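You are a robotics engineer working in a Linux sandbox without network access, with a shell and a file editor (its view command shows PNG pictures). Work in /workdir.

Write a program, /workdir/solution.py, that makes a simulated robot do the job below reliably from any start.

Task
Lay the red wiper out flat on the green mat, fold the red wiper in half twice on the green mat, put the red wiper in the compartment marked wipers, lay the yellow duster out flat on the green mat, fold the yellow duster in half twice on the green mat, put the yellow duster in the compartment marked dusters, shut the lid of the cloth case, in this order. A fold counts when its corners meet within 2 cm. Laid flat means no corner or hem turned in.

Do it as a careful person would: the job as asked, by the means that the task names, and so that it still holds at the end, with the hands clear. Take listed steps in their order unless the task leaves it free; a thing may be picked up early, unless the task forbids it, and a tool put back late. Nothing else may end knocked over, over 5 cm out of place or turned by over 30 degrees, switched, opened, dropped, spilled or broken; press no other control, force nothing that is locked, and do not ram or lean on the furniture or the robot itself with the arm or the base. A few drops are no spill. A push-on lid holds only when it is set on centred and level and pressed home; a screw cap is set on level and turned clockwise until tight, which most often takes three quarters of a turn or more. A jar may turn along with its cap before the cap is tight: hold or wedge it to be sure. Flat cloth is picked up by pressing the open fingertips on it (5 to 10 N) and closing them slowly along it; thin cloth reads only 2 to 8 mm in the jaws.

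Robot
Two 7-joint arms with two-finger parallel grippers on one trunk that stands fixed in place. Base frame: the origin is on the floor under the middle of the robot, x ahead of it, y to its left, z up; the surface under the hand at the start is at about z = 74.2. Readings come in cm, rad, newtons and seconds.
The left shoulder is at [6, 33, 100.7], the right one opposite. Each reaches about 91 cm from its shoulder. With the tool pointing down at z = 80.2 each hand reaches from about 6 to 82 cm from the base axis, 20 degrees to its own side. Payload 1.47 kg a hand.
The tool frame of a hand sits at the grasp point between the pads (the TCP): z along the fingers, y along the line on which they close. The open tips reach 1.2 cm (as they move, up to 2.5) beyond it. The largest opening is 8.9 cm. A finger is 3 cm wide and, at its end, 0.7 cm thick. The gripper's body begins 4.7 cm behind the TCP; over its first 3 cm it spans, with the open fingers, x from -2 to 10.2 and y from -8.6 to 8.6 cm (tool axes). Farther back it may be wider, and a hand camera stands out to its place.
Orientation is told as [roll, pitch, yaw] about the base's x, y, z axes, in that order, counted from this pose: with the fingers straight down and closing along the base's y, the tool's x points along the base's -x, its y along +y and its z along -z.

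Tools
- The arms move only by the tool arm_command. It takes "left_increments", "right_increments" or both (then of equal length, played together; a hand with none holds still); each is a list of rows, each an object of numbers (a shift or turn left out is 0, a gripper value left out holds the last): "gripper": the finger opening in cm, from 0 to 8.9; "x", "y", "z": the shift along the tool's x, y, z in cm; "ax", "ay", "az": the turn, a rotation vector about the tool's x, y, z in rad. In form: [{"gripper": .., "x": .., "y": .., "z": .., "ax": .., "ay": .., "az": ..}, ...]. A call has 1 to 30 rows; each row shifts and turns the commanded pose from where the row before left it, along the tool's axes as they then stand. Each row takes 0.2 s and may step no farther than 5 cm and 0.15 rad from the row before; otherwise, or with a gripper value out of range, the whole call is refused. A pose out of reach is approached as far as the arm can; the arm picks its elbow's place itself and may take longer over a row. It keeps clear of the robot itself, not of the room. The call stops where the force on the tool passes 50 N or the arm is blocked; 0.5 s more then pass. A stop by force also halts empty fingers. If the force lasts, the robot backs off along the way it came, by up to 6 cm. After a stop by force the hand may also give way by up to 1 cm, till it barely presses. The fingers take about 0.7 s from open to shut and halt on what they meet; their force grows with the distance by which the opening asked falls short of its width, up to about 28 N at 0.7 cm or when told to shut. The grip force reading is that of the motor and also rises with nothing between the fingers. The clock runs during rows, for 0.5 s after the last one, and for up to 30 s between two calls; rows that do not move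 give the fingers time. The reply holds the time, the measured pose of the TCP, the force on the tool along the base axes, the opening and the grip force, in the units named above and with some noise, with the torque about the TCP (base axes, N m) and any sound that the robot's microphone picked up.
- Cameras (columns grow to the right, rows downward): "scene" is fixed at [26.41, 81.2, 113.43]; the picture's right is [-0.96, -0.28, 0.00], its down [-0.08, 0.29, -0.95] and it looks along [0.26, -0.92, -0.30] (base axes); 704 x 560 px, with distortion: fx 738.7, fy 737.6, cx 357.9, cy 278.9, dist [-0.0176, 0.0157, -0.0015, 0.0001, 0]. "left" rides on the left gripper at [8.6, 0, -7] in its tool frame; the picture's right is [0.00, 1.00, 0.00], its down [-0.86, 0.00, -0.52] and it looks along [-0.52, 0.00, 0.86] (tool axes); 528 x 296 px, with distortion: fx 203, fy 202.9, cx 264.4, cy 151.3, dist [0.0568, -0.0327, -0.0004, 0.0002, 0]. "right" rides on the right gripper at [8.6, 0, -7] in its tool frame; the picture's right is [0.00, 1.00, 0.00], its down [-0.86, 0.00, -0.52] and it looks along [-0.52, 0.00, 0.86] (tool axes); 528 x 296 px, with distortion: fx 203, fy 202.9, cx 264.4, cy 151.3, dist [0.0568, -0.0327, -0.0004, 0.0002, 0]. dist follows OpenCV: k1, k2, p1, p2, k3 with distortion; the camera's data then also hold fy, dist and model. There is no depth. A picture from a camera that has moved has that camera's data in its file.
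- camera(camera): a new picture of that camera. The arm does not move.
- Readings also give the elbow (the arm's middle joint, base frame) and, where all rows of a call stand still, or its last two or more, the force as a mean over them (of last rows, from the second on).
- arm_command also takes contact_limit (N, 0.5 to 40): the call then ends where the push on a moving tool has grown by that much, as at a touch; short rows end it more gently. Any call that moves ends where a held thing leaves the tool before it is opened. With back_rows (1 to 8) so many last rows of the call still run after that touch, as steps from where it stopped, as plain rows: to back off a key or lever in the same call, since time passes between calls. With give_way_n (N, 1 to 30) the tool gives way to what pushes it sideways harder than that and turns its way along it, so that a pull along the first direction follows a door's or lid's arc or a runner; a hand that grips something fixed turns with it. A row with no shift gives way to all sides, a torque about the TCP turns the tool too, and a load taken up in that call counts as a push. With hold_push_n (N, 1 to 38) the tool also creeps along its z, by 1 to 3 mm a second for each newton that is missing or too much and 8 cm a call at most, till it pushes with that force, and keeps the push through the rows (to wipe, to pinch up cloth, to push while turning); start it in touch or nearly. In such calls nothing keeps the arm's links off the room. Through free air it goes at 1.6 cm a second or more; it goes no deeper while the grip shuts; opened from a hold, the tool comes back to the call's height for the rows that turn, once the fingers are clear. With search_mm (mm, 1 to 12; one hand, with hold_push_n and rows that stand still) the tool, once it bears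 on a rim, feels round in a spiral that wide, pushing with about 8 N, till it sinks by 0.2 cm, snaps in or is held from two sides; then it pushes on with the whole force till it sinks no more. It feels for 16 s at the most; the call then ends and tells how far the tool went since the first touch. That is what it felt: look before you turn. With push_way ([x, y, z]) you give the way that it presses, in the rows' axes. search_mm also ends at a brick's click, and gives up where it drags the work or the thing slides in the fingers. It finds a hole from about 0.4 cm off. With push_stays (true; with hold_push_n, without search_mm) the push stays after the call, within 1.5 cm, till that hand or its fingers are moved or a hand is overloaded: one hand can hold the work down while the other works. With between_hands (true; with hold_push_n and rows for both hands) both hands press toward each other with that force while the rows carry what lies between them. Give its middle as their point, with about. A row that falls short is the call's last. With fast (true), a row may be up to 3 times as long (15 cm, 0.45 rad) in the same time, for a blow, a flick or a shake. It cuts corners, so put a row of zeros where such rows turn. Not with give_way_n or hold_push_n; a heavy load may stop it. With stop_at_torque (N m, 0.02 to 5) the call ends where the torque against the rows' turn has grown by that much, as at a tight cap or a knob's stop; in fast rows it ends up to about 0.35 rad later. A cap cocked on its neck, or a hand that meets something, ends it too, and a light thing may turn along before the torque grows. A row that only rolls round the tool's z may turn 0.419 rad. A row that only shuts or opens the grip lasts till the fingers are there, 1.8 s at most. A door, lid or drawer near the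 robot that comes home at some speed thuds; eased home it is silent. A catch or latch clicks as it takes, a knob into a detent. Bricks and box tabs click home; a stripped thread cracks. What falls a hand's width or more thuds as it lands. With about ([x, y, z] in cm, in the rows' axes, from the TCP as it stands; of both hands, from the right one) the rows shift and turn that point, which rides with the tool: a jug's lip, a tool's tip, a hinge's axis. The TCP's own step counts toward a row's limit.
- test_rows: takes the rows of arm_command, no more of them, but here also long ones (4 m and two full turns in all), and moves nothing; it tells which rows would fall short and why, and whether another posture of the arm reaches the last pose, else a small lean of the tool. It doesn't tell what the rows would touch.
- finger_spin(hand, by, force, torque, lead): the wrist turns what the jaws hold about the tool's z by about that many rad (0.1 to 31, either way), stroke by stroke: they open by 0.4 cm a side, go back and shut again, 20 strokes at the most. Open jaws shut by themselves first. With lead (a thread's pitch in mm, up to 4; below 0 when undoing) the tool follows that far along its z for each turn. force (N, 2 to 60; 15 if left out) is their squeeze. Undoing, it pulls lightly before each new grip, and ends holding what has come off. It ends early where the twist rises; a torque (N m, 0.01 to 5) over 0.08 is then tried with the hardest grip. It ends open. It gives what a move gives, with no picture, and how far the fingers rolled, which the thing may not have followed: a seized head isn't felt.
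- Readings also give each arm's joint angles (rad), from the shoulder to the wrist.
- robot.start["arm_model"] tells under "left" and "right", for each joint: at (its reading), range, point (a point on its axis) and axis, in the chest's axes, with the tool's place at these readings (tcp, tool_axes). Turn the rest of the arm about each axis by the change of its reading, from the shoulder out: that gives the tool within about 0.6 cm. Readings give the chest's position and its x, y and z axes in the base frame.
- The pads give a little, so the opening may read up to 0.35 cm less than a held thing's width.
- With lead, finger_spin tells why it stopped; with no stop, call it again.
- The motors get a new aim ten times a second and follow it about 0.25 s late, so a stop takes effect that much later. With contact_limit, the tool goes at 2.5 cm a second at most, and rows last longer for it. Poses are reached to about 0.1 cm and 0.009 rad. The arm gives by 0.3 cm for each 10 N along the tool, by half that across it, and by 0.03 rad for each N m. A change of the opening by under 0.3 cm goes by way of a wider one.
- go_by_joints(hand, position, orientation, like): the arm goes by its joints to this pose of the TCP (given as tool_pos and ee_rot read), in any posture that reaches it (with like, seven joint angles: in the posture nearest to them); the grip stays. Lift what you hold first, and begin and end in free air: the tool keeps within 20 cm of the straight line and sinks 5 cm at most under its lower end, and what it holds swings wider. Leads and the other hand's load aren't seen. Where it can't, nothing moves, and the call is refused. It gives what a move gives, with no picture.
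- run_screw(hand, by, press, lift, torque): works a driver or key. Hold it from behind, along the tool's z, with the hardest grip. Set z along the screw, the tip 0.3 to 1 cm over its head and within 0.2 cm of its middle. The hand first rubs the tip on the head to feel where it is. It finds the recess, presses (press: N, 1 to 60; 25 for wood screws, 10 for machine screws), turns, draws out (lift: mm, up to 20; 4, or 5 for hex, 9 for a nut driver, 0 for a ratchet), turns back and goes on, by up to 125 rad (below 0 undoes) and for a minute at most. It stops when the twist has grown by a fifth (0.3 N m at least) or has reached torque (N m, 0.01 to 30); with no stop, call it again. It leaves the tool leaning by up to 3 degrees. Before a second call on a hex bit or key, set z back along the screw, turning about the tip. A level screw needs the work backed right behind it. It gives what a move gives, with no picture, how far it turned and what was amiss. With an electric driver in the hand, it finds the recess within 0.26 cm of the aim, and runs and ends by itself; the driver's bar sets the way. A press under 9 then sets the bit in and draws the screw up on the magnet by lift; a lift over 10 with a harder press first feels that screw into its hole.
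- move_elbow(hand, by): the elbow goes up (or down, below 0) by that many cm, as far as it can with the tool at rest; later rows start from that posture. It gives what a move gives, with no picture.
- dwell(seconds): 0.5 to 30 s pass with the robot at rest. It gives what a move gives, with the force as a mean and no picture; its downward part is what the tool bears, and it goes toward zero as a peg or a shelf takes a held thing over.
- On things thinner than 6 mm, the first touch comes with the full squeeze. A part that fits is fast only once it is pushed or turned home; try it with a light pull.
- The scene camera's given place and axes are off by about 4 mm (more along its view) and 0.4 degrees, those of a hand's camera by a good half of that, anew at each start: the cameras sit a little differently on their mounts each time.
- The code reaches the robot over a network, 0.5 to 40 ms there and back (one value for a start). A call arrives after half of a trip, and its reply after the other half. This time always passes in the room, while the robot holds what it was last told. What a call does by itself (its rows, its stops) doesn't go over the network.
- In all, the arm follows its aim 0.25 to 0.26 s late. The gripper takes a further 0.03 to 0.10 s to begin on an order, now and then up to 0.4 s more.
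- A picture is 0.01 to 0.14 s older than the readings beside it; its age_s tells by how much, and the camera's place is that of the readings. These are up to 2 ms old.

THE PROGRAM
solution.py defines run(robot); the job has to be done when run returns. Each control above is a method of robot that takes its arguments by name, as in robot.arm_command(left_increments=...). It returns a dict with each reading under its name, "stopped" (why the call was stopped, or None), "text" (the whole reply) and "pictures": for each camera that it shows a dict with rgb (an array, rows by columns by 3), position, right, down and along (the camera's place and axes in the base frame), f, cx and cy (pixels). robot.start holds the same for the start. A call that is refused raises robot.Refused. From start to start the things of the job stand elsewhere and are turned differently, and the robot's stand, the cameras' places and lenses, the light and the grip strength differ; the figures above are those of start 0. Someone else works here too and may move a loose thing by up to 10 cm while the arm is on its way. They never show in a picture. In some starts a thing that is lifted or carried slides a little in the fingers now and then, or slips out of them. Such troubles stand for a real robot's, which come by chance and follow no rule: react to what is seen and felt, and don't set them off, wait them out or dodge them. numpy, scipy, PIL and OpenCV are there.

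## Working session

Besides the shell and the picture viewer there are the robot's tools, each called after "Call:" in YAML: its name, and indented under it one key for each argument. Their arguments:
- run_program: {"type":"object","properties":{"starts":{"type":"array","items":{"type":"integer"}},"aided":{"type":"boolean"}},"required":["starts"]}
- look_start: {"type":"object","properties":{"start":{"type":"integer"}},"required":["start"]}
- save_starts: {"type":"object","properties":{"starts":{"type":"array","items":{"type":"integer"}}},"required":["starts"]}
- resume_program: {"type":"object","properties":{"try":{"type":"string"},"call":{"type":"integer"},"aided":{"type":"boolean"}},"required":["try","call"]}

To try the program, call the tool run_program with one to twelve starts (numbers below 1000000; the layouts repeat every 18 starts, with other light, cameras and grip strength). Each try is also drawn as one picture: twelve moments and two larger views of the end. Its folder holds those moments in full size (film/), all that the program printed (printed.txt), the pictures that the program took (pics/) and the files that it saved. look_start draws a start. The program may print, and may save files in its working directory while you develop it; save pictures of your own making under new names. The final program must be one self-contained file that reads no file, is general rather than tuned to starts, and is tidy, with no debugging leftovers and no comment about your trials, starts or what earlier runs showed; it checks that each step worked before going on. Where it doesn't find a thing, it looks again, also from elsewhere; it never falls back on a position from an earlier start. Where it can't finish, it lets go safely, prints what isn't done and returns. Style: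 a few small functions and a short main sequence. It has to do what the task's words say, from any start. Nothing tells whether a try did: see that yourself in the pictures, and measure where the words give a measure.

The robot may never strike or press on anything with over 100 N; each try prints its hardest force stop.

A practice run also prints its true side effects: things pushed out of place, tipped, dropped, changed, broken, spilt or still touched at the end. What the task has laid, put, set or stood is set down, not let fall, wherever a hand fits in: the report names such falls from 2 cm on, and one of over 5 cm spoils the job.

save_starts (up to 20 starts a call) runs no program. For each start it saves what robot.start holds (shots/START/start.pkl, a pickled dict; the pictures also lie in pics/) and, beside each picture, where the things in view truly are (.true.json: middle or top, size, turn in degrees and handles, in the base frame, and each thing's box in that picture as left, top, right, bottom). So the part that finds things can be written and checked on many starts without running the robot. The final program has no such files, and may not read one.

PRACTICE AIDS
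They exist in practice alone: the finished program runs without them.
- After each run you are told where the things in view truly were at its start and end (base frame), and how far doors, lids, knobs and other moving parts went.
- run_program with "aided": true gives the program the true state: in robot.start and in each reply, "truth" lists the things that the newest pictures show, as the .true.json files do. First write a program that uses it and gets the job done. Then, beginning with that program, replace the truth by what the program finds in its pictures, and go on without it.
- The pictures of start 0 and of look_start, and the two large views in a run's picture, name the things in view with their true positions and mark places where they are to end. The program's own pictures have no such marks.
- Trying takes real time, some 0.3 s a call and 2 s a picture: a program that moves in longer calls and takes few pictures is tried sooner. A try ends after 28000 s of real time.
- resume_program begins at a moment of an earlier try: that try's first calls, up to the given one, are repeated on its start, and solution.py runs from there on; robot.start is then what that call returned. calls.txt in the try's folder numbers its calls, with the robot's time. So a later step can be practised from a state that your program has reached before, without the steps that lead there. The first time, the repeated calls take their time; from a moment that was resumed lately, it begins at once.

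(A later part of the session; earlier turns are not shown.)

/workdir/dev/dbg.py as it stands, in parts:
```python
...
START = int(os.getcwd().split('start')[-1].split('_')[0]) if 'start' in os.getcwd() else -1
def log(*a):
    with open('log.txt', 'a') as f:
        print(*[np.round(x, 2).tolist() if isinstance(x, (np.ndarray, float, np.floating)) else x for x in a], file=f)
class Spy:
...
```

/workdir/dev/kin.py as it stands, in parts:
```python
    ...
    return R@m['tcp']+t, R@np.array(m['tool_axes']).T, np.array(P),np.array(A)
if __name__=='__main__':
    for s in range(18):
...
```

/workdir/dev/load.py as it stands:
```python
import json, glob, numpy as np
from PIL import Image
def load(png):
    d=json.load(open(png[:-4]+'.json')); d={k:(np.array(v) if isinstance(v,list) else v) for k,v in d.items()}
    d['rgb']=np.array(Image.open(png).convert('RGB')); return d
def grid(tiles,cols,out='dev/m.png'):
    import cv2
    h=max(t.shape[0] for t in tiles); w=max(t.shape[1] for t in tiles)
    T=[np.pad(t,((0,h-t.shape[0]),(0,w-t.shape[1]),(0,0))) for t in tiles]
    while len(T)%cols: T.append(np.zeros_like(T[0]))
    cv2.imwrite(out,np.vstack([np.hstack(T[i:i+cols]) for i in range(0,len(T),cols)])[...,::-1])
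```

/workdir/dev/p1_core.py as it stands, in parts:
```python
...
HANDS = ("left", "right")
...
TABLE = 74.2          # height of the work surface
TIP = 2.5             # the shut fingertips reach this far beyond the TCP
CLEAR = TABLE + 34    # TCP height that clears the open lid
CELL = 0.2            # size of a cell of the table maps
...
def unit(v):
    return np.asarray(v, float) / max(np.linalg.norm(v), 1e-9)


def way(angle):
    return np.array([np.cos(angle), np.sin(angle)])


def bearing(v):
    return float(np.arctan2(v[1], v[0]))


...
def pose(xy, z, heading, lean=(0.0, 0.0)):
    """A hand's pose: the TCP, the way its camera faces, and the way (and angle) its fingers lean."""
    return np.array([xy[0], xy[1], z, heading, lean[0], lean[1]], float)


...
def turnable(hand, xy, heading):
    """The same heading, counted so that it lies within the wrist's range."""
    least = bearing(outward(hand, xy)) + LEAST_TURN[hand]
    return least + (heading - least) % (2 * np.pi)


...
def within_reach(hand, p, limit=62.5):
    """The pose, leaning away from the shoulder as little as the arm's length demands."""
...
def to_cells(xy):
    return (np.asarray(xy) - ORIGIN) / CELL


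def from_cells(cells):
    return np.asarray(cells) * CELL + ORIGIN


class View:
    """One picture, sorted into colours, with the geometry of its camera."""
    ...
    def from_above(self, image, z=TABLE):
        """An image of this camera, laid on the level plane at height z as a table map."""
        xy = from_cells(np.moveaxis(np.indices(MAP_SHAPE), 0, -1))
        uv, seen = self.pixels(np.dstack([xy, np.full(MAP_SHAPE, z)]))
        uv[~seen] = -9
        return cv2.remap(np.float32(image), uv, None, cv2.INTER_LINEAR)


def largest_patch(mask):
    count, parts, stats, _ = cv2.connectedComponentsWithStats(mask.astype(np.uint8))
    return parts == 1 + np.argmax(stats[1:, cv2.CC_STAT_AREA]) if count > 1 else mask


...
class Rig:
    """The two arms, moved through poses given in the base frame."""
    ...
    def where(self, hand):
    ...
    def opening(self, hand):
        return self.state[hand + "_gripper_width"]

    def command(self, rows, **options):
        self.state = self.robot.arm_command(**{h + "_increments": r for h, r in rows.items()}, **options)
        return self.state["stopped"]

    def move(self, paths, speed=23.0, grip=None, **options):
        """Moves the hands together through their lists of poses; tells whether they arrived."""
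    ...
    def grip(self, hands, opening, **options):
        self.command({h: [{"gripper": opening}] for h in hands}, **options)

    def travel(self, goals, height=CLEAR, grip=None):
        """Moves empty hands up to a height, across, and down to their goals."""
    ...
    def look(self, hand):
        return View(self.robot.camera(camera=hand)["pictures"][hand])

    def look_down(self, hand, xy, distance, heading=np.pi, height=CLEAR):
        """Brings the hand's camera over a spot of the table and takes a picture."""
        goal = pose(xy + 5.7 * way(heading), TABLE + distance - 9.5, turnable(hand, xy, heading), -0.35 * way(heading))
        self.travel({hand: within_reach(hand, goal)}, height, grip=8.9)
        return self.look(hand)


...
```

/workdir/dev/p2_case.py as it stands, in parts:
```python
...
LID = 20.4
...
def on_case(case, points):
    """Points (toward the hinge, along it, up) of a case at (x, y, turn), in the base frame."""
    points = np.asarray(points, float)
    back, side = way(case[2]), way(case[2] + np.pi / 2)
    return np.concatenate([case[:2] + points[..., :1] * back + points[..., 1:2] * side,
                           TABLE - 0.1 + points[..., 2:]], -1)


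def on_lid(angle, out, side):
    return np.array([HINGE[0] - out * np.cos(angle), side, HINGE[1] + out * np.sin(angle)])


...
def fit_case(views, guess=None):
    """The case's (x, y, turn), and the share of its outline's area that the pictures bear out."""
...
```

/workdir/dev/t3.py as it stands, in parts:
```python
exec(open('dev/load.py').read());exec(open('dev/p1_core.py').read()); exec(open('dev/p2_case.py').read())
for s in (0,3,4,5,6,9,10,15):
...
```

```bash
cd /workdir; cat >> dev/p2_case.py <<'E'


def find_mat(views):
    """The middle and the half sizes of the green mat."""
    green = sum(v.from_above(v.colour["green"]) for v in views) > 0.6
    green = cv2.morphologyEx(green.astype(np.uint8), cv2.MORPH_OPEN, np.ones((7, 7)))
    points = from_cells(np.argwhere(green))
    if len(points) * CELL ** 2 < 300:
        return None
    low, high = np.percentile(points, 0.1, axis=0), np.percentile(points, 99.9, axis=0)
    return (low + high) / 2, (high - low) / 2


def carry_case(rig, case, goal, by_way_of):
    """Lifts the case a little by its divider, turns it over a free spot and sets it down at the goal."""
    spots = [c[:2] + 2.0 * way(c[2]) for c in (case, goal)]
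    first, last = (turnable("right", spot, c[2]) for spot, c in zip(spots, (case, goal)))
    low, high = TABLE + 4.4, TABLE + 5.7
    path = [within_reach("right", p, 63.5) for p in (
        pose(spots[0], TABLE + 10, first), pose(spots[0], low, first), pose(spots[0], high, first),
        pose(by_way_of, high, first), pose(by_way_of, high, last), pose(spots[1], high, last),
        pose(spots[1], low - 0.2, last), pose(spots[1], TABLE + 12, last))]
    rig.travel({"right": path[0]}, grip=2.6)
    rig.move({"right": path[1:2]}, speed=10)
    rig.grip(["right"], 0)
    rig.move({"right": path[2:6]}, speed=15)
    rig.move({"right": path[6:7]}, speed=4)
    rig.grip(["right"], 2.0)
    rig.move({"right": path[7:]})
E
cat > dev/p3_cloth.py <<'E'


# ---------------------------------------------------------------- cloth: seeing

class Outline:
    """The outline of a cloth on the table, seen from above."""

    def __init__(self, view, colour, least_y):
        cover = view.from_above(view.colour[colour], TABLE + 0.3) > 0.5
        cover[:, :int(to_cells([0, least_y])[1])] = False
        cover = largest_patch(cv2.morphologyEx(cover.astype(np.uint8), cv2.MORPH_OPEN, np.ones((3, 3))) > 0)
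        self.cover = cover
        self.area = cover.sum() * CELL ** 2
        if self.area < 40:
            self.whole = False
            return
        hidden = view.from_above(view.clear, TABLE + 0.3) < 0.5
        self.whole = not (hidden & (cv2.dilate(cover.astype(np.uint8), np.ones((3, 3))) > 0)).any()
        edge = max(cv2.findContours(cover.astype(np.uint8), cv2.RETR_EXTERNAL, cv2.CHAIN_APPROX_NONE)[0], key=len)
        self.edge = from_cells(edge[:, 0, ::-1])
        self.middle = from_cells(np.argwhere(cover).mean(0))

    def inward(self, point, radius=6.0):
        """The direction from a point of the outline into the cloth."""
        body = from_cells(np.argwhere(self.cover)) - point
        return unit(body[np.linalg.norm(body, axis=1) < radius].mean(0))

    def farthest_from(self, point):
        return self.edge[np.linalg.norm(self.edge - point, axis=1).argmax()]


# ---------------------------------------------------------------- cloth: handling

PINCH_Z = TABLE + TIP + 0.6


def pinch(rig, spots, opening=4.0, force=6.0, height=TABLE + 14):
    """Presses the open fingertips on the cloth and shuts them; tells whether every hand holds cloth."""
    goals = {h: pose(xy, PINCH_Z, turnable(h, xy, heading)) for h, (xy, heading) in spots.items()}
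    goals = {h: within_reach(h, p, 63.8) for h, p in goals.items()}
    rig.travel({h: p + [0, 0, 6, 0, 0, 0] for h, p in goals.items()}, height, grip=opening)
    rig.move({h: [p] for h, p in goals.items()}, speed=15)
    rows = [{}, {}] + [{"gripper": float(w), "x": 0.01} for w in np.linspace(opening, 0, 6)[1:]] + [{"x": -0.05}]
    rig.command({h: rows for h in spots}, hold_push_n=force)
    return all(rig.opening(h) > 0.12 for h in spots)


def let_go(rig, hands, opening=3.0):
    rig.grip(hands, opening)
    rig.move({h: [rig.where(h) + [0, 0, 8, 0, 0, 0]] for h in hands})


def drag_out(rig, hand, start, end, length=42.0):
    """Lifts the held cloth till it hangs free and lays it down stretched, from start to end."""
    heading = turnable(hand, (start + end) / 2, bearing(end - start))
    here, top, low = rig.where(hand), TABLE + TIP + length, TABLE + TIP + 1.0
    path = [pose(here, TABLE + 25, here[3]), pose(start, top, heading)]
    rig.move({hand: [within_reach(hand, p) for p in path]})
    path = [pose(start + (end - start) * s, top + (low - top) * s, heading) for s in (0.25, 0.5, 0.75, 1)]
    rig.move({hand: [within_reach(hand, p) for p in path]})
    held = rig.opening(hand) > 0.12
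    let_go(rig, [hand])
    return held
E
cat > dev/e4.py <<'E'
def rest(hand, mat):
    xy = np.array([min(mat[0] - 8, 45), mat[1] + (40 if hand == 'left' else -38)])
    return pose(xy, CLEAR + 2, turnable(hand, xy, np.pi))

def run(robot):
    robot = Spy(robot); rig = Rig(robot)
    views = [View(robot.start['pictures'][h]) for h in HANDS]
    rig.travel({'left': rest('left', [50, 0])})
    for y in (-5, -35):
        views.append(rig.look_down('right', np.array([64., y]), 54))
    case, q = fit_case(views)
    mat, half = find_mat(views)
    log('case', case, q, 'mat', mat, half)
    park = np.array([*(mat + [-2, -47]), -np.pi/2])
    carry_case(rig, case, park, mat + [0, -35])
    rig.travel({'right': rest('right', mat)})
    colour = ['red', 'yellow'][START % 2]
    def see(hand, xy, d=50):
        v = rig.look_down(hand, np.array(xy), d, height=TABLE+14); o = Outline(v, colour, mat[1]-33); log('outline', o.area, o.whole, o.middle); return o
    o = see('left', mat + [4, 38])
    c = mat + [-4, 0]
    for k, hand in enumerate(['left', 'right', 'left']):
        sg = 1 if hand == 'left' else -1
        for attempt in range(2):
            tip = o.farthest_from(o.middle if k == 0 else end)
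            n = o.inward(tip)
            if hand=='right': rig.travel({'left': rest('left', mat)}, TABLE+14)
            elif k: rig.travel({'right': rest('right', mat)}, TABLE+14)
            if pinch(rig, {hand: (tip + (3.5 + attempt) * n, bearing(-n))}): break
            let_go(rig, [hand]); o = see(hand, o.middle)
        end = c + [15, 15*sg]
        log('held', drag_out(rig, hand, c + [-12, -12*sg], end))
        o = see(hand, c + [2, 0])
    rig.travel({'left': rest('left', mat)})
    case, q = fit_case([rig.look_down('right', park[:2], 45, -np.pi/2)], park)
    log('parked', case, q, robot.truth.get('cloth case'))
    hd = turnable('right', park, np.pi)
    def at(a, r=LID-0.5):
        p = on_case(case, on_lid(np.radians(a), r, 0)); return pose(p, p[2]+0.5, hd)
    rig.travel({'right': at(110)}, grip=4)
    end = [80, 60, 40, 25][START//2 % 4]
    rig.move({'right': [at(a) for a in range(105, end-1, -5)]}, speed=10)
    rig.look('right'); log('LID', end, robot.truth.get('cloth case lid',{}).get('now'))
    p = rig.where('right'); p[2] += 8; p[1]+=2
    rig.move({'right': [p]})
    r = robot.dwell(seconds=2)
    rig.look('right'); log('LID', robot.truth.get('cloth case lid',{}).get('now'))
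E
cat dev/p1_core.py dev/p2_case.py dev/p3_cloth.py dev/dbg.py dev/e4.py > solution.py; python3 -m py_compile solution.py
```

```text
(no output)
```

Call:
run_program:
  starts: [0,1,2,3,4,5,16,7]
  aided: true

```text
start 0: the program ran to its end; ended at 134 s after 54 calls; force stops 0; side effects: none; picture: runs/005_start0/film.png
truly, at the start (base frame, cm): red wiper middle [48.5, 18.7, 75.9]; green mat top [58.7, -14.0, 74.2], turned -90.0 degrees; compartment marked wipers top [71.9, -22.1, 74.6], turned 113.0 degrees; yellow duster middle [67.9, 23.5, 76.0]; compartment marked dusters top [54.5, -29.7, 74.6], turned 113.0 degrees; cloth case lid middle [57.8, -13.5, 88.9], turned to 110.0 degrees (shut 0.0, open 110.0); cloth case middle [63.2, -25.9, 76.4], turned 113.0 degrees
truly, at the end (base frame, cm): red wiper middle [46.7, -16.2, 75.6]; green mat top [58.7, -14.0, 74.2], turned -90.0 degrees; compartment marked wipers top [47.1, -61.0, 74.4], turned -90.0 degrees; yellow duster middle [67.9, 23.5, 76.0]; compartment marked dusters top [66.1, -60.9, 74.4], turned -90.0 degrees; cloth case lid middle [56.6, -69.7, 89.2], turned to 83.6 degrees (shut 0.0, open 110.0); cloth case middle [56.6, -60.9, 76.2], turned -90.0 degrees
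truly, parts that move: cloth case lid turns from 0 (shut) to 110 (open) degrees: 110 at the start, 83.6 to 110 on the way, 83.6 at the end

start 1: the program ran to its end; ended at 205 s after 81 calls; force stops 0; side effects: none; picture: runs/005_start1/film.png
truly, at the start (base frame, cm): red wiper middle [43.1, 23.7, 76.0]; green mat top [53.8, -9.0, 74.2], turned -90.0 degrees; compartment marked wipers top [41.0, -49.5, 74.5], turned -8.0 degrees; yellow duster middle [67.2, 27.4, 75.8]; compartment marked dusters top [43.6, -30.7, 74.6], turned -8.0 degrees; cloth case lid middle [55.7, -42.0, 88.8], turned to 110.0 degrees (shut 0.0, open 110.0); cloth case middle [42.3, -40.1, 76.4], turned -8.0 degrees
truly, at the end (base frame, cm): red wiper middle [43.1, 23.7, 76.0]; green mat top [53.8, -9.0, 74.2], turned -90.0 degrees; compartment marked wipers top [42.3, -55.4, 74.4], turned -90.0 degrees; yellow duster middle [66.7, 28.1, 75.6]; compartment marked dusters top [61.3, -55.3, 74.4], turned -90.0 degrees; cloth case lid middle [51.8, -64.1, 89.2], turned to 83.9 degrees (shut 0.0, open 110.0); cloth case middle [51.8, -55.3, 76.2], turned -90.0 degrees
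truly, parts that move: cloth case lid turns from 0 (shut) to 110 (open) degrees: 110 at the start, 83.9 to 110 on the way, 83.9 at the end

start 2: the program ran to its end; ended at 173 s after 73 calls; force stops 0; side effects: none; picture: runs/005_start2/film.png
truly, at the start (base frame, cm): red wiper middle [30.3, 44.1, 76.2]; green mat top [43.8, 11.0, 74.2], turned -90.0 degrees; compartment marked wipers top [43.7, -28.5, 74.4], turned -106.0 degrees; yellow duster middle [58.2, 44.0, 76.0]; compartment marked dusters top [61.9, -33.7, 74.4], turned -106.0 degrees; cloth case middle [52.8, -31.1, 76.2], turned -106.0 degrees
truly, at the end (base frame, cm): red wiper middle [44.5, 17.3, 75.7]; green mat top [43.8, 11.0, 74.2], turned -90.0 degrees; compartment marked wipers top [33.1, -36.2, 74.4], turned -90.0 degrees; yellow duster middle [58.2, 44.0, 76.0]; compartment marked dusters top [52.1, -36.1, 74.4], turned -90.0 degrees; cloth case lid middle [42.6, -35.5, 78.7], turned to -0.0 degrees (shut 0.0, open 110.0); cloth case middle [42.6, -36.2, 76.2], turned -90.0 degrees
truly, parts that move: cloth case lid turns from 0 (shut) to 110 (open) degrees: 110 at the start, -0 to 110 on the way, -0 at the end

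start 3: the program ran to its end; ended at 136 s after 53 calls; force stops 0; side effects: none; picture: runs/005_start3/film.png
truly, at the start (base frame, cm): red wiper middle [33.7, 24.1, 76.1]; green mat top [43.8, -14.0, 74.2], turned -90.0 degrees; compartment marked wipers top [40.0, -30.2, 74.6], turned -28.0 degrees; yellow duster middle [56.7, 27.2, 75.5]; compartment marked dusters top [49.0, -13.5, 74.6], turned -28.0 degrees; cloth case lid middle [56.4, -28.3, 88.9], turned to 110.0 degrees (shut 0.0, open 110.0); cloth case middle [44.5, -21.9, 76.4], turned -28.0 degrees
truly, at the end (base frame, cm): red wiper middle [33.7, 24.1, 76.1]; green mat top [43.8, -14.0, 74.2], turned -90.0 degrees; compartment marked wipers top [32.3, -60.5, 74.4], turned -90.0 degrees; yellow duster middle [47.3, -6.3, 75.6]; compartment marked dusters top [51.3, -60.4, 74.4], turned -90.0 degrees; cloth case lid middle [41.8, -59.8, 78.7], turned to -0.0 degrees (shut 0.0, open 110.0); cloth case middle [41.8, -60.5, 76.2], turned -90.0 degrees
truly, parts that move: cloth case lid turns from 0 (shut) to 110 (open) degrees: 110 at the start, -0 to 110 on the way, -0 at the end

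start 4: the program ran to its end; ended at 173 s after 72 calls; force stops 0; side effects: none; picture: runs/005_start4/film.png
truly, at the start (base frame, cm): red wiper middle [41.8, 29.9, 76.0]; green mat top [53.8, -9.0, 74.2], turned -90.0 degrees; compartment marked wipers top [63.1, -26.8, 74.6], turned -155.0 degrees; yellow duster middle [64.9, 25.8, 76.0]; compartment marked dusters top [71.1, -44.0, 74.5], turned -155.0 degrees; cloth case lid middle [54.9, -41.2, 88.8], turned to 110.0 degrees (shut 0.0, open 110.0); cloth case middle [67.1, -35.4, 76.4], turned -155.0 degrees
truly, at the end (base frame, cm): red wiper middle [54.3, -10.8, 75.4]; green mat top [53.8, -9.0, 74.2], turned -90.0 degrees; compartment marked wipers top [42.4, -55.7, 74.4], turned -90.0 degrees; yellow duster middle [64.9, 25.8, 76.0]; compartment marked dusters top [61.4, -55.6, 74.4], turned -90.0 degrees; cloth case lid middle [51.9, -55.0, 78.7], turned to -0.0 degrees (shut 0.0, open 110.0); cloth case middle [51.9, -55.7, 76.2], turned -90.0 degrees
truly, parts that move: cloth case lid turns from 0 (shut) to 110 (open) degrees: 110 at the start, -0 to 110 on the way, -0 at the end

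start 5: the program ran to its end; ended at 176 s after 67 calls; force stops 0; side effects: none; picture: runs/005_start5/film.png
truly, at the start (base frame, cm): red wiper middle [47.2, 27.3, 76.3]; green mat top [58.8, -14.0, 74.2], turned -90.0 degrees; compartment marked wipers top [69.3, -29.0, 74.6], turned 20.0 degrees; yellow duster middle [69.1, 23.6, 75.7]; compartment marked dusters top [62.7, -11.2, 74.6], turned 20.0 degrees; cloth case middle [66.0, -20.1, 76.4], turned 20.0 degrees; cloth case lid middle [78.7, -15.4, 88.9], turned to 110.0 degrees (shut 0.0, open 110.0)
truly, at the end (base frame, cm): red wiper middle [47.2, 27.3, 76.3]; green mat top [58.8, -14.0, 74.2], turned -90.0 degrees; compartment marked wipers top [47.0, -60.9, 74.4], turned -90.0 degrees; yellow duster middle [59.6, -8.1, 75.7]; compartment marked dusters top [66.0, -60.9, 74.4], turned -90.0 degrees; cloth case lid middle [56.5, -60.2, 78.7], turned to -0.0 degrees (shut 0.0, open 110.0); cloth case middle [56.5, -60.9, 76.2], turned -90.0 degrees
truly, parts that move: cloth case lid turns from 0 (shut) to 110 (open) degrees: 110 at the start, -0 to 110 on the way, -0 at the end

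start 16: the program ran to its end; ended at 157 s after 65 calls; force stops 0; side effects: none; picture: runs/005_start16/film.png
truly, at the start (base frame, cm): red wiper middle [47.6, 23.5, 76.1]; green mat top [58.8, -14.0, 74.2], turned -90.0 degrees; compartment marked wipers top [50.8, -24.0, 74.6], turned -70.0 degrees; yellow duster middle [70.6, 24.9, 75.9]; compartment marked dusters top [68.7, -17.6, 74.6], turned -70.0 degrees; cloth case lid middle [64.2, -33.5, 88.9], turned to 110.0 degrees (shut 0.0, open 110.0); cloth case middle [59.7, -20.8, 76.4], turned -70.0 degrees
truly, at the end (base frame, cm): red wiper middle [59.2, -11.1, 75.4]; green mat top [58.8, -14.0, 74.2], turned -90.0 degrees; compartment marked wipers top [47.3, -60.6, 74.4], turned -90.0 degrees; yellow duster middle [70.6, 24.9, 75.9]; compartment marked dusters top [66.3, -60.7, 74.4], turned -90.0 degrees; cloth case lid middle [56.8, -69.3, 89.2], turned to 83.2 degrees (shut 0.0, open 110.0); cloth case middle [56.8, -60.6, 76.2], turned -90.0 degrees
truly, parts that move: cloth case lid turns from 0 (shut) to 110 (open) degrees: 110 at the start, 83.2 to 110 on the way, 83.2 at the end

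start 7: the program crashed; ended at 120 s after 54 calls; force stops 0; side effects: wc duster is still touched; picture: runs/005_start7/film.png
truly, at the start (base frame, cm): red wiper middle [39.5, 33.1, 75.9]; green mat top [48.8, -4.0, 74.2], turned -90.0 degrees; compartment marked wipers top [62.7, -32.1, 74.6], turned 154.0 degrees; yellow duster middle [61.4, 27.5, 76.0]; compartment marked dusters top [54.3, -49.2, 74.5], turned 154.0 degrees; cloth case lid middle [46.3, -34.8, 88.8], turned to 110.0 degrees (shut 0.0, open 110.0); cloth case middle [58.5, -40.7, 76.4], turned 154.0 degrees
truly, at the end (base frame, cm): red wiper middle [39.5, 33.1, 75.8]; green mat top [48.8, -4.0, 74.2], turned -90.0 degrees; yellow duster middle [56.3, 32.7, 80.8]
truly, parts that move: cloth case lid turns from 0 (shut) to 110 (open) degrees: 110 at the start, 110 to 110 on the way, 110 at the end
Traceback (most recent call last):
  File "solution.py", line 432, in run
    o = see(hand, c + [2, 0])
  File "solution.py", line 418, in see
    v = rig.look_down(hand, np.array(xy), d, height=TABLE+14); o = Outline(v, colour, mat[1]-33); log('outline', o.area, o.whole, o.middle); return o
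                                                                                                                                  ^^^^^^^^
AttributeError: 'Outline' object has no attribute 'middle'
```

```bash
cd /workdir; grep -H 'LID' runs/005*/log.txt | tr '\n' ' ' | sed 's#runs/005_start##g; s#/log.txt##g'; echo; sed -n '14,60p' runs/005_start7/log.txt | cut -c1-150; grep -H 'held\|stopped' runs/005*/log.txt | cut -c10-220 | sed 's#/log.txt##'
cat > dev/tops.py <<'E'
# top views of the pictures taken before each 'outline' log line
import sys,re
exec(open('dev/load.py').read());exec(open('dev/p1_core.py').read())
def top(f,c,half=32,sc=1):
    v=View(load(f)); im=np.dstack([v.from_above(v.camera['rgb'][...,i],TABLE+.3) for i in range(3)])
    i,j=np.int32(to_cells(c)); n=int(half/CELL); im=np.pad(im,((n,n),(n,n),(0,0)))[i:i+2*n,j:j+2*n][::-1,::-1]
    return np.ascontiguousarray(cv2.resize(np.uint8(im),None,fx=sc,fy=sc,interpolation=cv2.INTER_AREA))
if __name__=='__main__':
    tiles=[];cols=int(sys.argv[1])
    for d in sys.argv[2:]:
        L=open(d+'/log.txt').read().split('\n'); row=[]
        for k,l in enumerate(L):
            if l.startswith('outline'):
                f=re.search(r"pics/\w+.png",[x for x in L[:k] if 'pics/' in x][-1]).group(0)
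                c=eval(re.search(r'\[.*?\]',l).group(0)); t=top(d+'/'+f,c,25,.8)
                cv2.putText(t,d[9:]+' '+f[5:8]+' '+l.split()[1][:3],(2,12),0,.4,(0,0,255)); row.append(t)
        row=row[:cols]; tiles+=row+[np.zeros_like(row[0])]*(cols-len(row))
    grid(tiles,cols)
E
python3 dev/tops.py 7 runs/005_start{0,2,4,16,1,3,5,7}
```

```text
0:LID 80 85.5 0:LID 83.6 1:LID 80 85.4 1:LID 83.9 16:LID 80 85.9 16:LID 83.2 2:LID 60 55.5 2:LID -0.0 3:LID 60 56.2 3:LID -0.0 4:LID 40 37.1 4:LID -0.0 5:LID 40 35.8 5:LID -0.0 
#13 t=34.5 real=39 r:[41.05, -42.01, 110.42] f=[-0.3, -0.2, 0.3] w=1.99 j7=-0.094 
#14 t=36.1 real=41 l:[47.72, 34.09, 114.7] f=[-1.1, 0.2, -0.1] w=8.88 j7=0.237 
#15 pic ['pics/020_left.png']
outline 232.48 True [62.05, 27.22]
#16 t=39.1 real=45 l:[56.54, 21.89, 83.36] f=[-1.0, 0.4, 0.0] w=3.95 j7=0.684 
#17 t=40.3 real=47 l:[56.61, 21.82, 77.24] f=[0.0, 0.6, 0.1] w=3.95 j7=0.618 
#18 t=48.0 real=79 l:[56.74, 21.82, 76.71] f=[-1.1, 0.8, 6.4] w=0.0 j7=0.611 
#19 t=49.9 real=85 l:[56.7, 21.82, 76.86] f=[1.2, -0.4, 1.1] w=3.0 j7=0.614 
#20 t=50.8 real=87 l:[56.81, 21.69, 84.14] f=[0.8, -0.5, 0.0] w=3.0 j7=0.684 
#21 t=53.2 real=89 l:[56.16, 27.2, 114.95] f=[-0.7, 0.7, 0.2] w=8.87 j7=0.232 
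#22 pic ['pics/030_left.png']
outline 237.64 True [62.21, 27.15]
#23 t=56.4 real=92 l:[58.01, 22.06, 83.23] f=[0.0, 0.4, 0.0] w=4.01 j7=0.693 
#24 t=57.4 real=93 l:[58.02, 21.63, 77.38] f=[0.2, -0.7, 0.6] w=4.01 j7=0.661 
#25 t=60.5 real=103 l:[58.07, 21.7, 76.77] f=[0.1, 1.2, 5.0] w=0.15 j7=0.654 
#26 t=61.6 real=108 l:[58.27, 21.56, 83.8] f=[1.8, 0.5, 5.6] w=0.0 j7=0.716 stopped in row 3 (left hand): the held thing left the tool; the commanded 
#27 t=68.2 real=114 l:[52.89, 4.17, 87.08] f=[-0.6, 0.2, 0.3] w=0.0 j7=-1.845 
#28 t=69.5 real=116 l:[59.58, 11.06, 76.85] f=[-0.6, -0.8, 0.3] w=0.0 j7=-2.046 
#29 t=70.7 real=117 l:[59.55, 11.16, 76.82] f=[0.3, -0.7, -0.2] w=3.02 j7=-2.047 
#30 t=71.8 real=118 l:[59.6, 11.1, 84.92] f=[-0.8, 0.2, -0.2] w=3.02 j7=-2.025 
held False
#31 t=76.5 real=123 l:[41.29, -3.96, 114.46] f=[-0.2, -0.5, -0.3] w=8.86 j7=0.977 
#32 pic ['pics/043_left.png']
outline 253.16 False [62.83, 26.72]
#33 t=79.4 real=126 l:[41.16, 36.17, 110.34] f=[0.7, -0.7, 0.4] w=8.86 j7=0.223 
#34 t=85.8 real=134 r:[62.46, 33.85, 88.12] f=[0.4, 1.1, 0.0] w=3.99 j7=-0.661 stopped in row 29 (right hand): the arm was blocked; the commanded pose
#35 t=92.7 real=156 r:[62.28, 34.02, 81.88] f=[-0.1, -0.7, 0.0] w=3.99 j7=2.878 
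#36 t=93.5 real=159 r:[62.27, 34.01, 81.83] f=[0.4, -0.2, 0.2] w=3.99 j7=2.871  right hand out of reach, approached as far as the arm can: row 1 (row 
#37 t=94.2 real=159 r:[62.27, 34.02, 81.83] f=[0.2, -0.4, -0.1] w=3.99 j7=2.871  right hand out of reach, approached as far as the arm can: row 1 (row
#38 t=95.0 real=160 r:[62.27, 33.97, 82.13] f=[1.2, 0.8, 0.4] w=3.99 j7=2.855  right hand out of reach, approached as far as the arm can: row 1 (row 1
#39 t=96.0 real=161 r:[60.79, 31.66, 84.07] f=[-1.2, 0.4, 0.3] w=3.99 j7=2.939  right hand out of reach, approached as far as the arm can: row 2 (row 
#40 t=96.9 real=162 r:[61.89, 32.67, 81.28] f=[0.0, 0.6, 0.4] w=3.99 j7=3.018  right hand out of reach, approached as far as the arm can: row 1 (row 1
#41 t=97.8 real=163 r:[61.9, 32.66, 81.28] f=[-0.6, -0.3, 0.5] w=2.99 j7=3.018 
#42 t=98.8 real=164 r:[61.81, 32.55, 88.96] f=[-0.2, 0.3, -1.2] w=2.99 j7=3.005 
held True
#43 t=100.3 real=166 r:[60.6, 29.99, 91.08] f=[-0.5, 0.0, 0.2] w=8.9 j7=3.065  right hand out of reach, approached as far as the arm can: row 3 (row 3
#44 pic ['pics/058_right.png']
outline 142.08 False [60.51, 32.97]
#45 t=101.5 real=168 r:[60.7, 29.76, 91.12] f=[-0.2, 0.2, 0.4] w=8.9 j7=3.056  right hand out of reach, approached as far as the arm can: row 2 (row 2
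#46 t=105.1 real=171 l:[58.57, 40.01, 83.28] f=[0.1, -0.5, -0.3] w=3.95 j7=-1.817 
#47 t=106.0 real=174 l:[58.74, 39.6, 77.4] f=[0.9, -0.6, -0.1] w=3.95 j7=-1.873 
#48 t=112.2 real=195 l:[58.83, 39.63, 76.64] f=[-0.7, -0.9, 6.8] w=0.27 j7=-1.881 
#49 t=115.0 real=212 l:[50.37, 21.42, 105.16] f=[-0.2, 0.1, 0.1] w=0.01 j7=-1.349 stopped in row 11 (left hand): the held thing left the tool; the com
#50 t=115.8 real=215 l:[50.4, 21.45, 105.15] f=[-0.2, -0.3, -0.1] w=0.01 j7=-1.349  left hand out of reach, approached as far as the arm can: row 1 (r
#51 t=116.9 real=217 l:[50.4, 21.45, 105.14] f=[0.9, -0.4, -0.4] w=2.99 j7=-1.349 
#52 t=117.9 real=219 l:[50.55, 21.4, 113.08] f=[-0.4, 0.1, -0.3] w=2.99 j7=-1.375 
held False
start0:held True
start0:held True
start0:#40 t=106.0 real=212 l:[45.4, -18.46, 110.17] f=[-1.3, 0.7, 0.0] w=0.03 j7=-0.859 stopped in row 15 (left hand): the held thing left the tool; the commanded pose is now the measured one
start0:held False
start1:held True
start1:held True
start1:held True
start16:held True
start16:held True
start16:held True
start2:#19 t=50.4 real=79 l:[33.8, 54.82, 83.8] f=[1.3, 0.6, 4.1] w=0.01 j7=-2.648 stopped in row 3 (left hand): the held thing left the tool; the commanded pose is now the measured one
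start2:held False
start2:held True
start2:held True
start3:held False
start3:#29 t=77.7 real=148 r:[28.01, -2.07, 118.41] f=[-0.7, -0.3, 0.8] w=0.0 j7=-1.339 stopped in row 17 (right hand): the held thing left the tool; the commanded pose is now the measured one
start3:held False
start3:held True
start4:held True
start4:held True
start4:held True
start5:held True
start5:held True
start5:held True
start7:#26 t=61.6 real=108 l:[58.27, 21.56, 83.8] f=[1.8, 0.5, 5.6] w=0.0 j7=0.716 stopped in row 3 (left hand): the held thing left the tool; the commanded pose is now the measured one
start7:held False
start7:#34 t=85.8 real=134 r:[62.46, 33.85, 88.12] f=[0.4, 1.1, 0.0] w=3.99 j7=-0.661 stopped in row 29 (right hand): the arm was blocked; the commanded pose is now the measured one
start7:held True
start7:#49 t=115.0 real=212 l:[50.37, 21.42, 105.16] f=[-0.2, 0.1, 0.1] w=0.01 j7=-1.349 stopped in row 11 (left hand): the held thing left the tool; the commanded pose is now the measured one left hand 
start7:held False
```

View /workdir/dev/m.png

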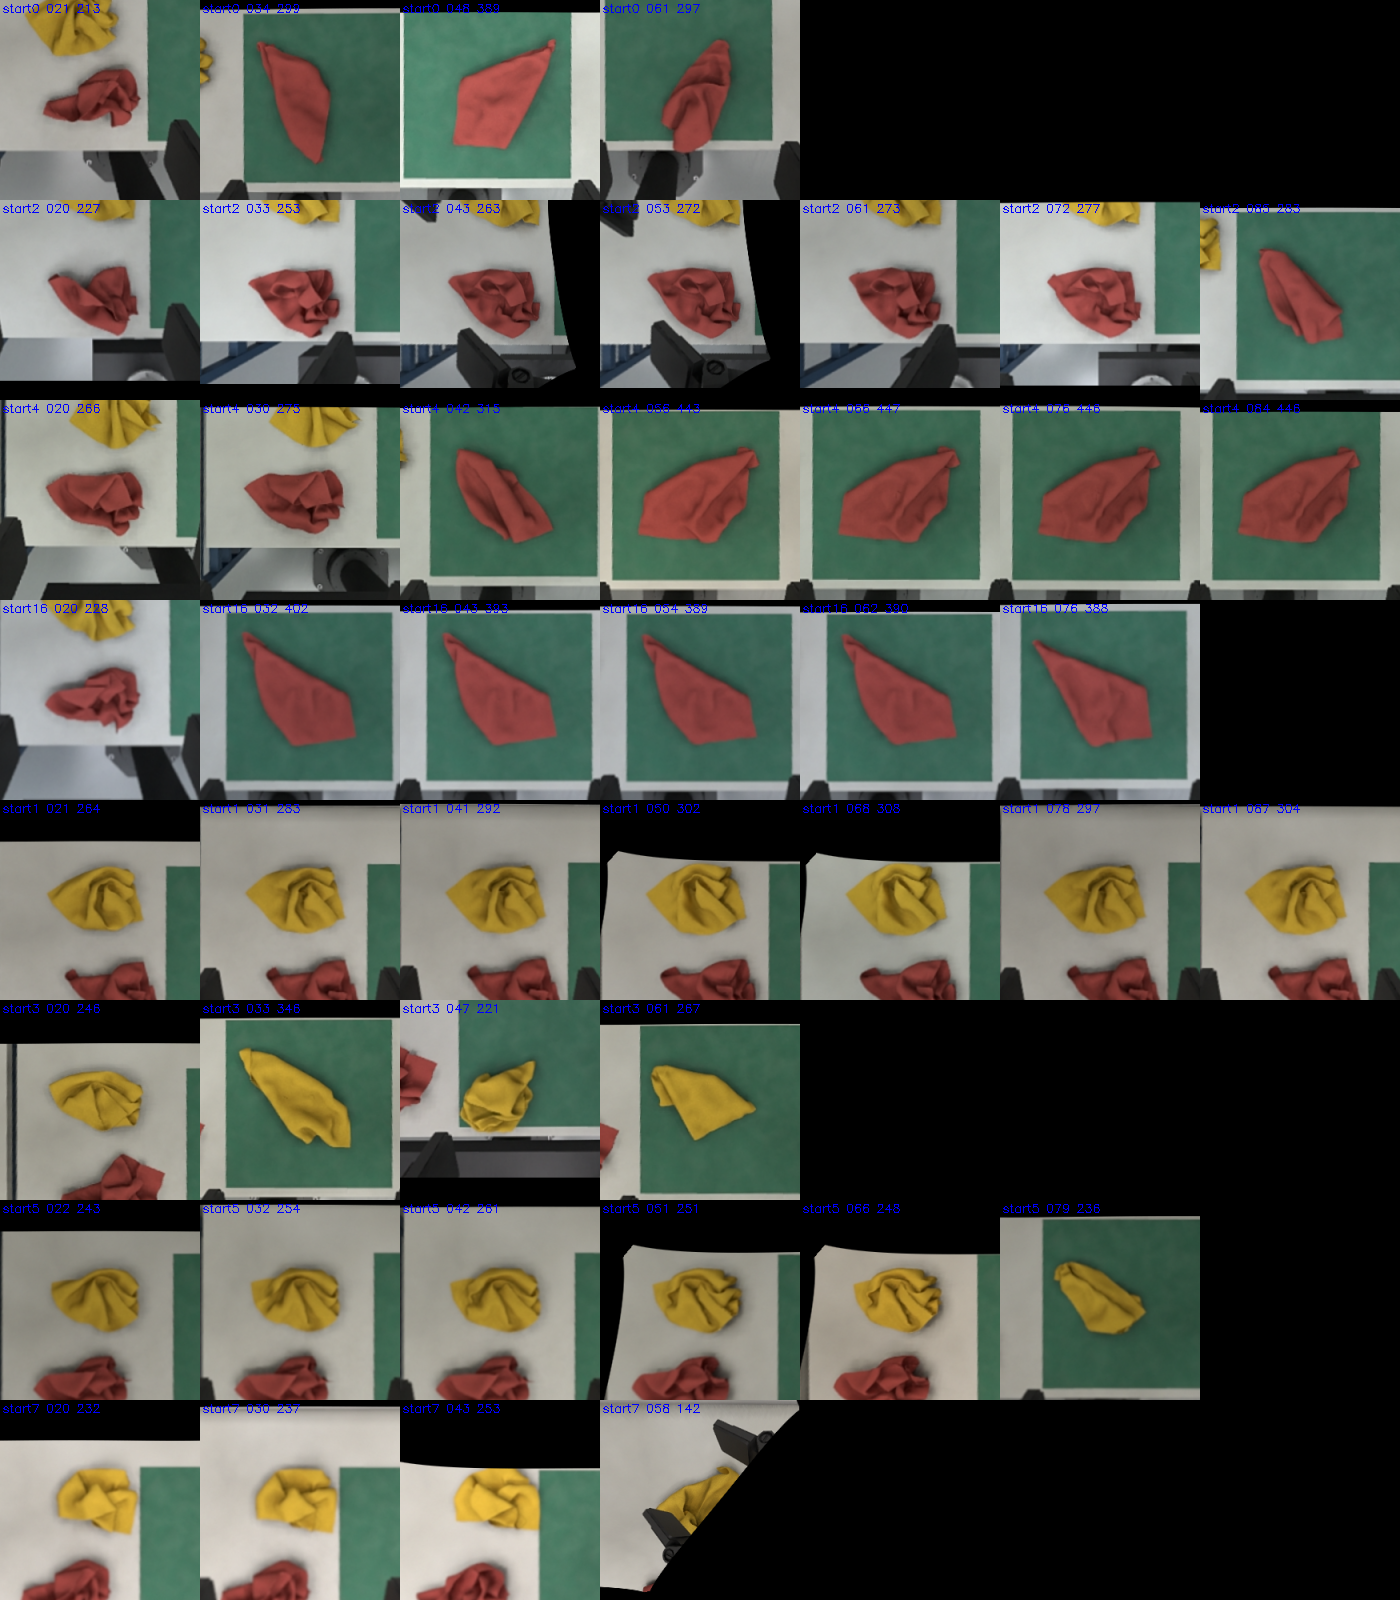

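```bash
cd /workdir
cat > dev/e5.py <<'E'
def run(robot):
    robot = Spy(robot); rig = Rig(robot)
    k = START // 18
    # opening, step per row, force, inset, direction offset
    P = [(4, .4, 6, 3.5, 0), (4, .4, 10, 3.5, 0), (6, .4, 7, 5, 0), (6, 1.0, 7, 5, 0), (4, .4, 7, 3.5, 1), (6, .4, 7, 4, 1), (4, .4, 3, 3.5, 0), (3, .4, 7, 3.5, 0),(5, .4, 7, 2.0, 1),(8, .4, 7, 6, 0)][k]
    opening, step, force, inset, off = P
    for trial in range(3):
        v = rig.look_down('left', np.array([65., 36]), 35, height=TABLE+14); o = Outline(v, 'yellow', 0); log('outline', o.area, o.whole, o.middle)
        tip = o.edge[o.edge[:,1].argmax()]; n = o.inward(tip); xy = tip + inset*n
        p = pose(xy, PINCH_Z, turnable('left', xy, bearing(-n) + off*np.pi/2))
        rig.travel({'left': p + [0,0,4,0,0,0]}, TABLE+12, grip=opening)
        rig.move({'left': [p]}, speed=15)
        rows = [{}, {}] + [{"gripper": float(w), "x": 0.01} for w in np.linspace(opening, 0, int(opening/step)+1)[1:]] + [{"x": -0.05}]
        t = rig.state['time_s']
        rig.command({'left': rows}, hold_push_n=force)
        w0 = rig.opening('left'); t = rig.state['time_s'] - t; gf = rig.state['left_grip_force']
        rig.move({'left': [p + [0,0,7,0,0,0]]}, speed=10)
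        rig.look('left')
        log('TRIAL', P, t, w0, gf, rig.opening('left'), rig.state['left_grip_force'])
        rig.move({'left': [p + [0,0,.5,0,0,0]]})
        rig.grip(['left'], 4)
E
cat dev/p1_core.py dev/p2_case.py dev/p3_cloth.py dev/dbg.py dev/e5.py > solution.py; python3 -m py_compile solution.py
```

```text
(no output)
```

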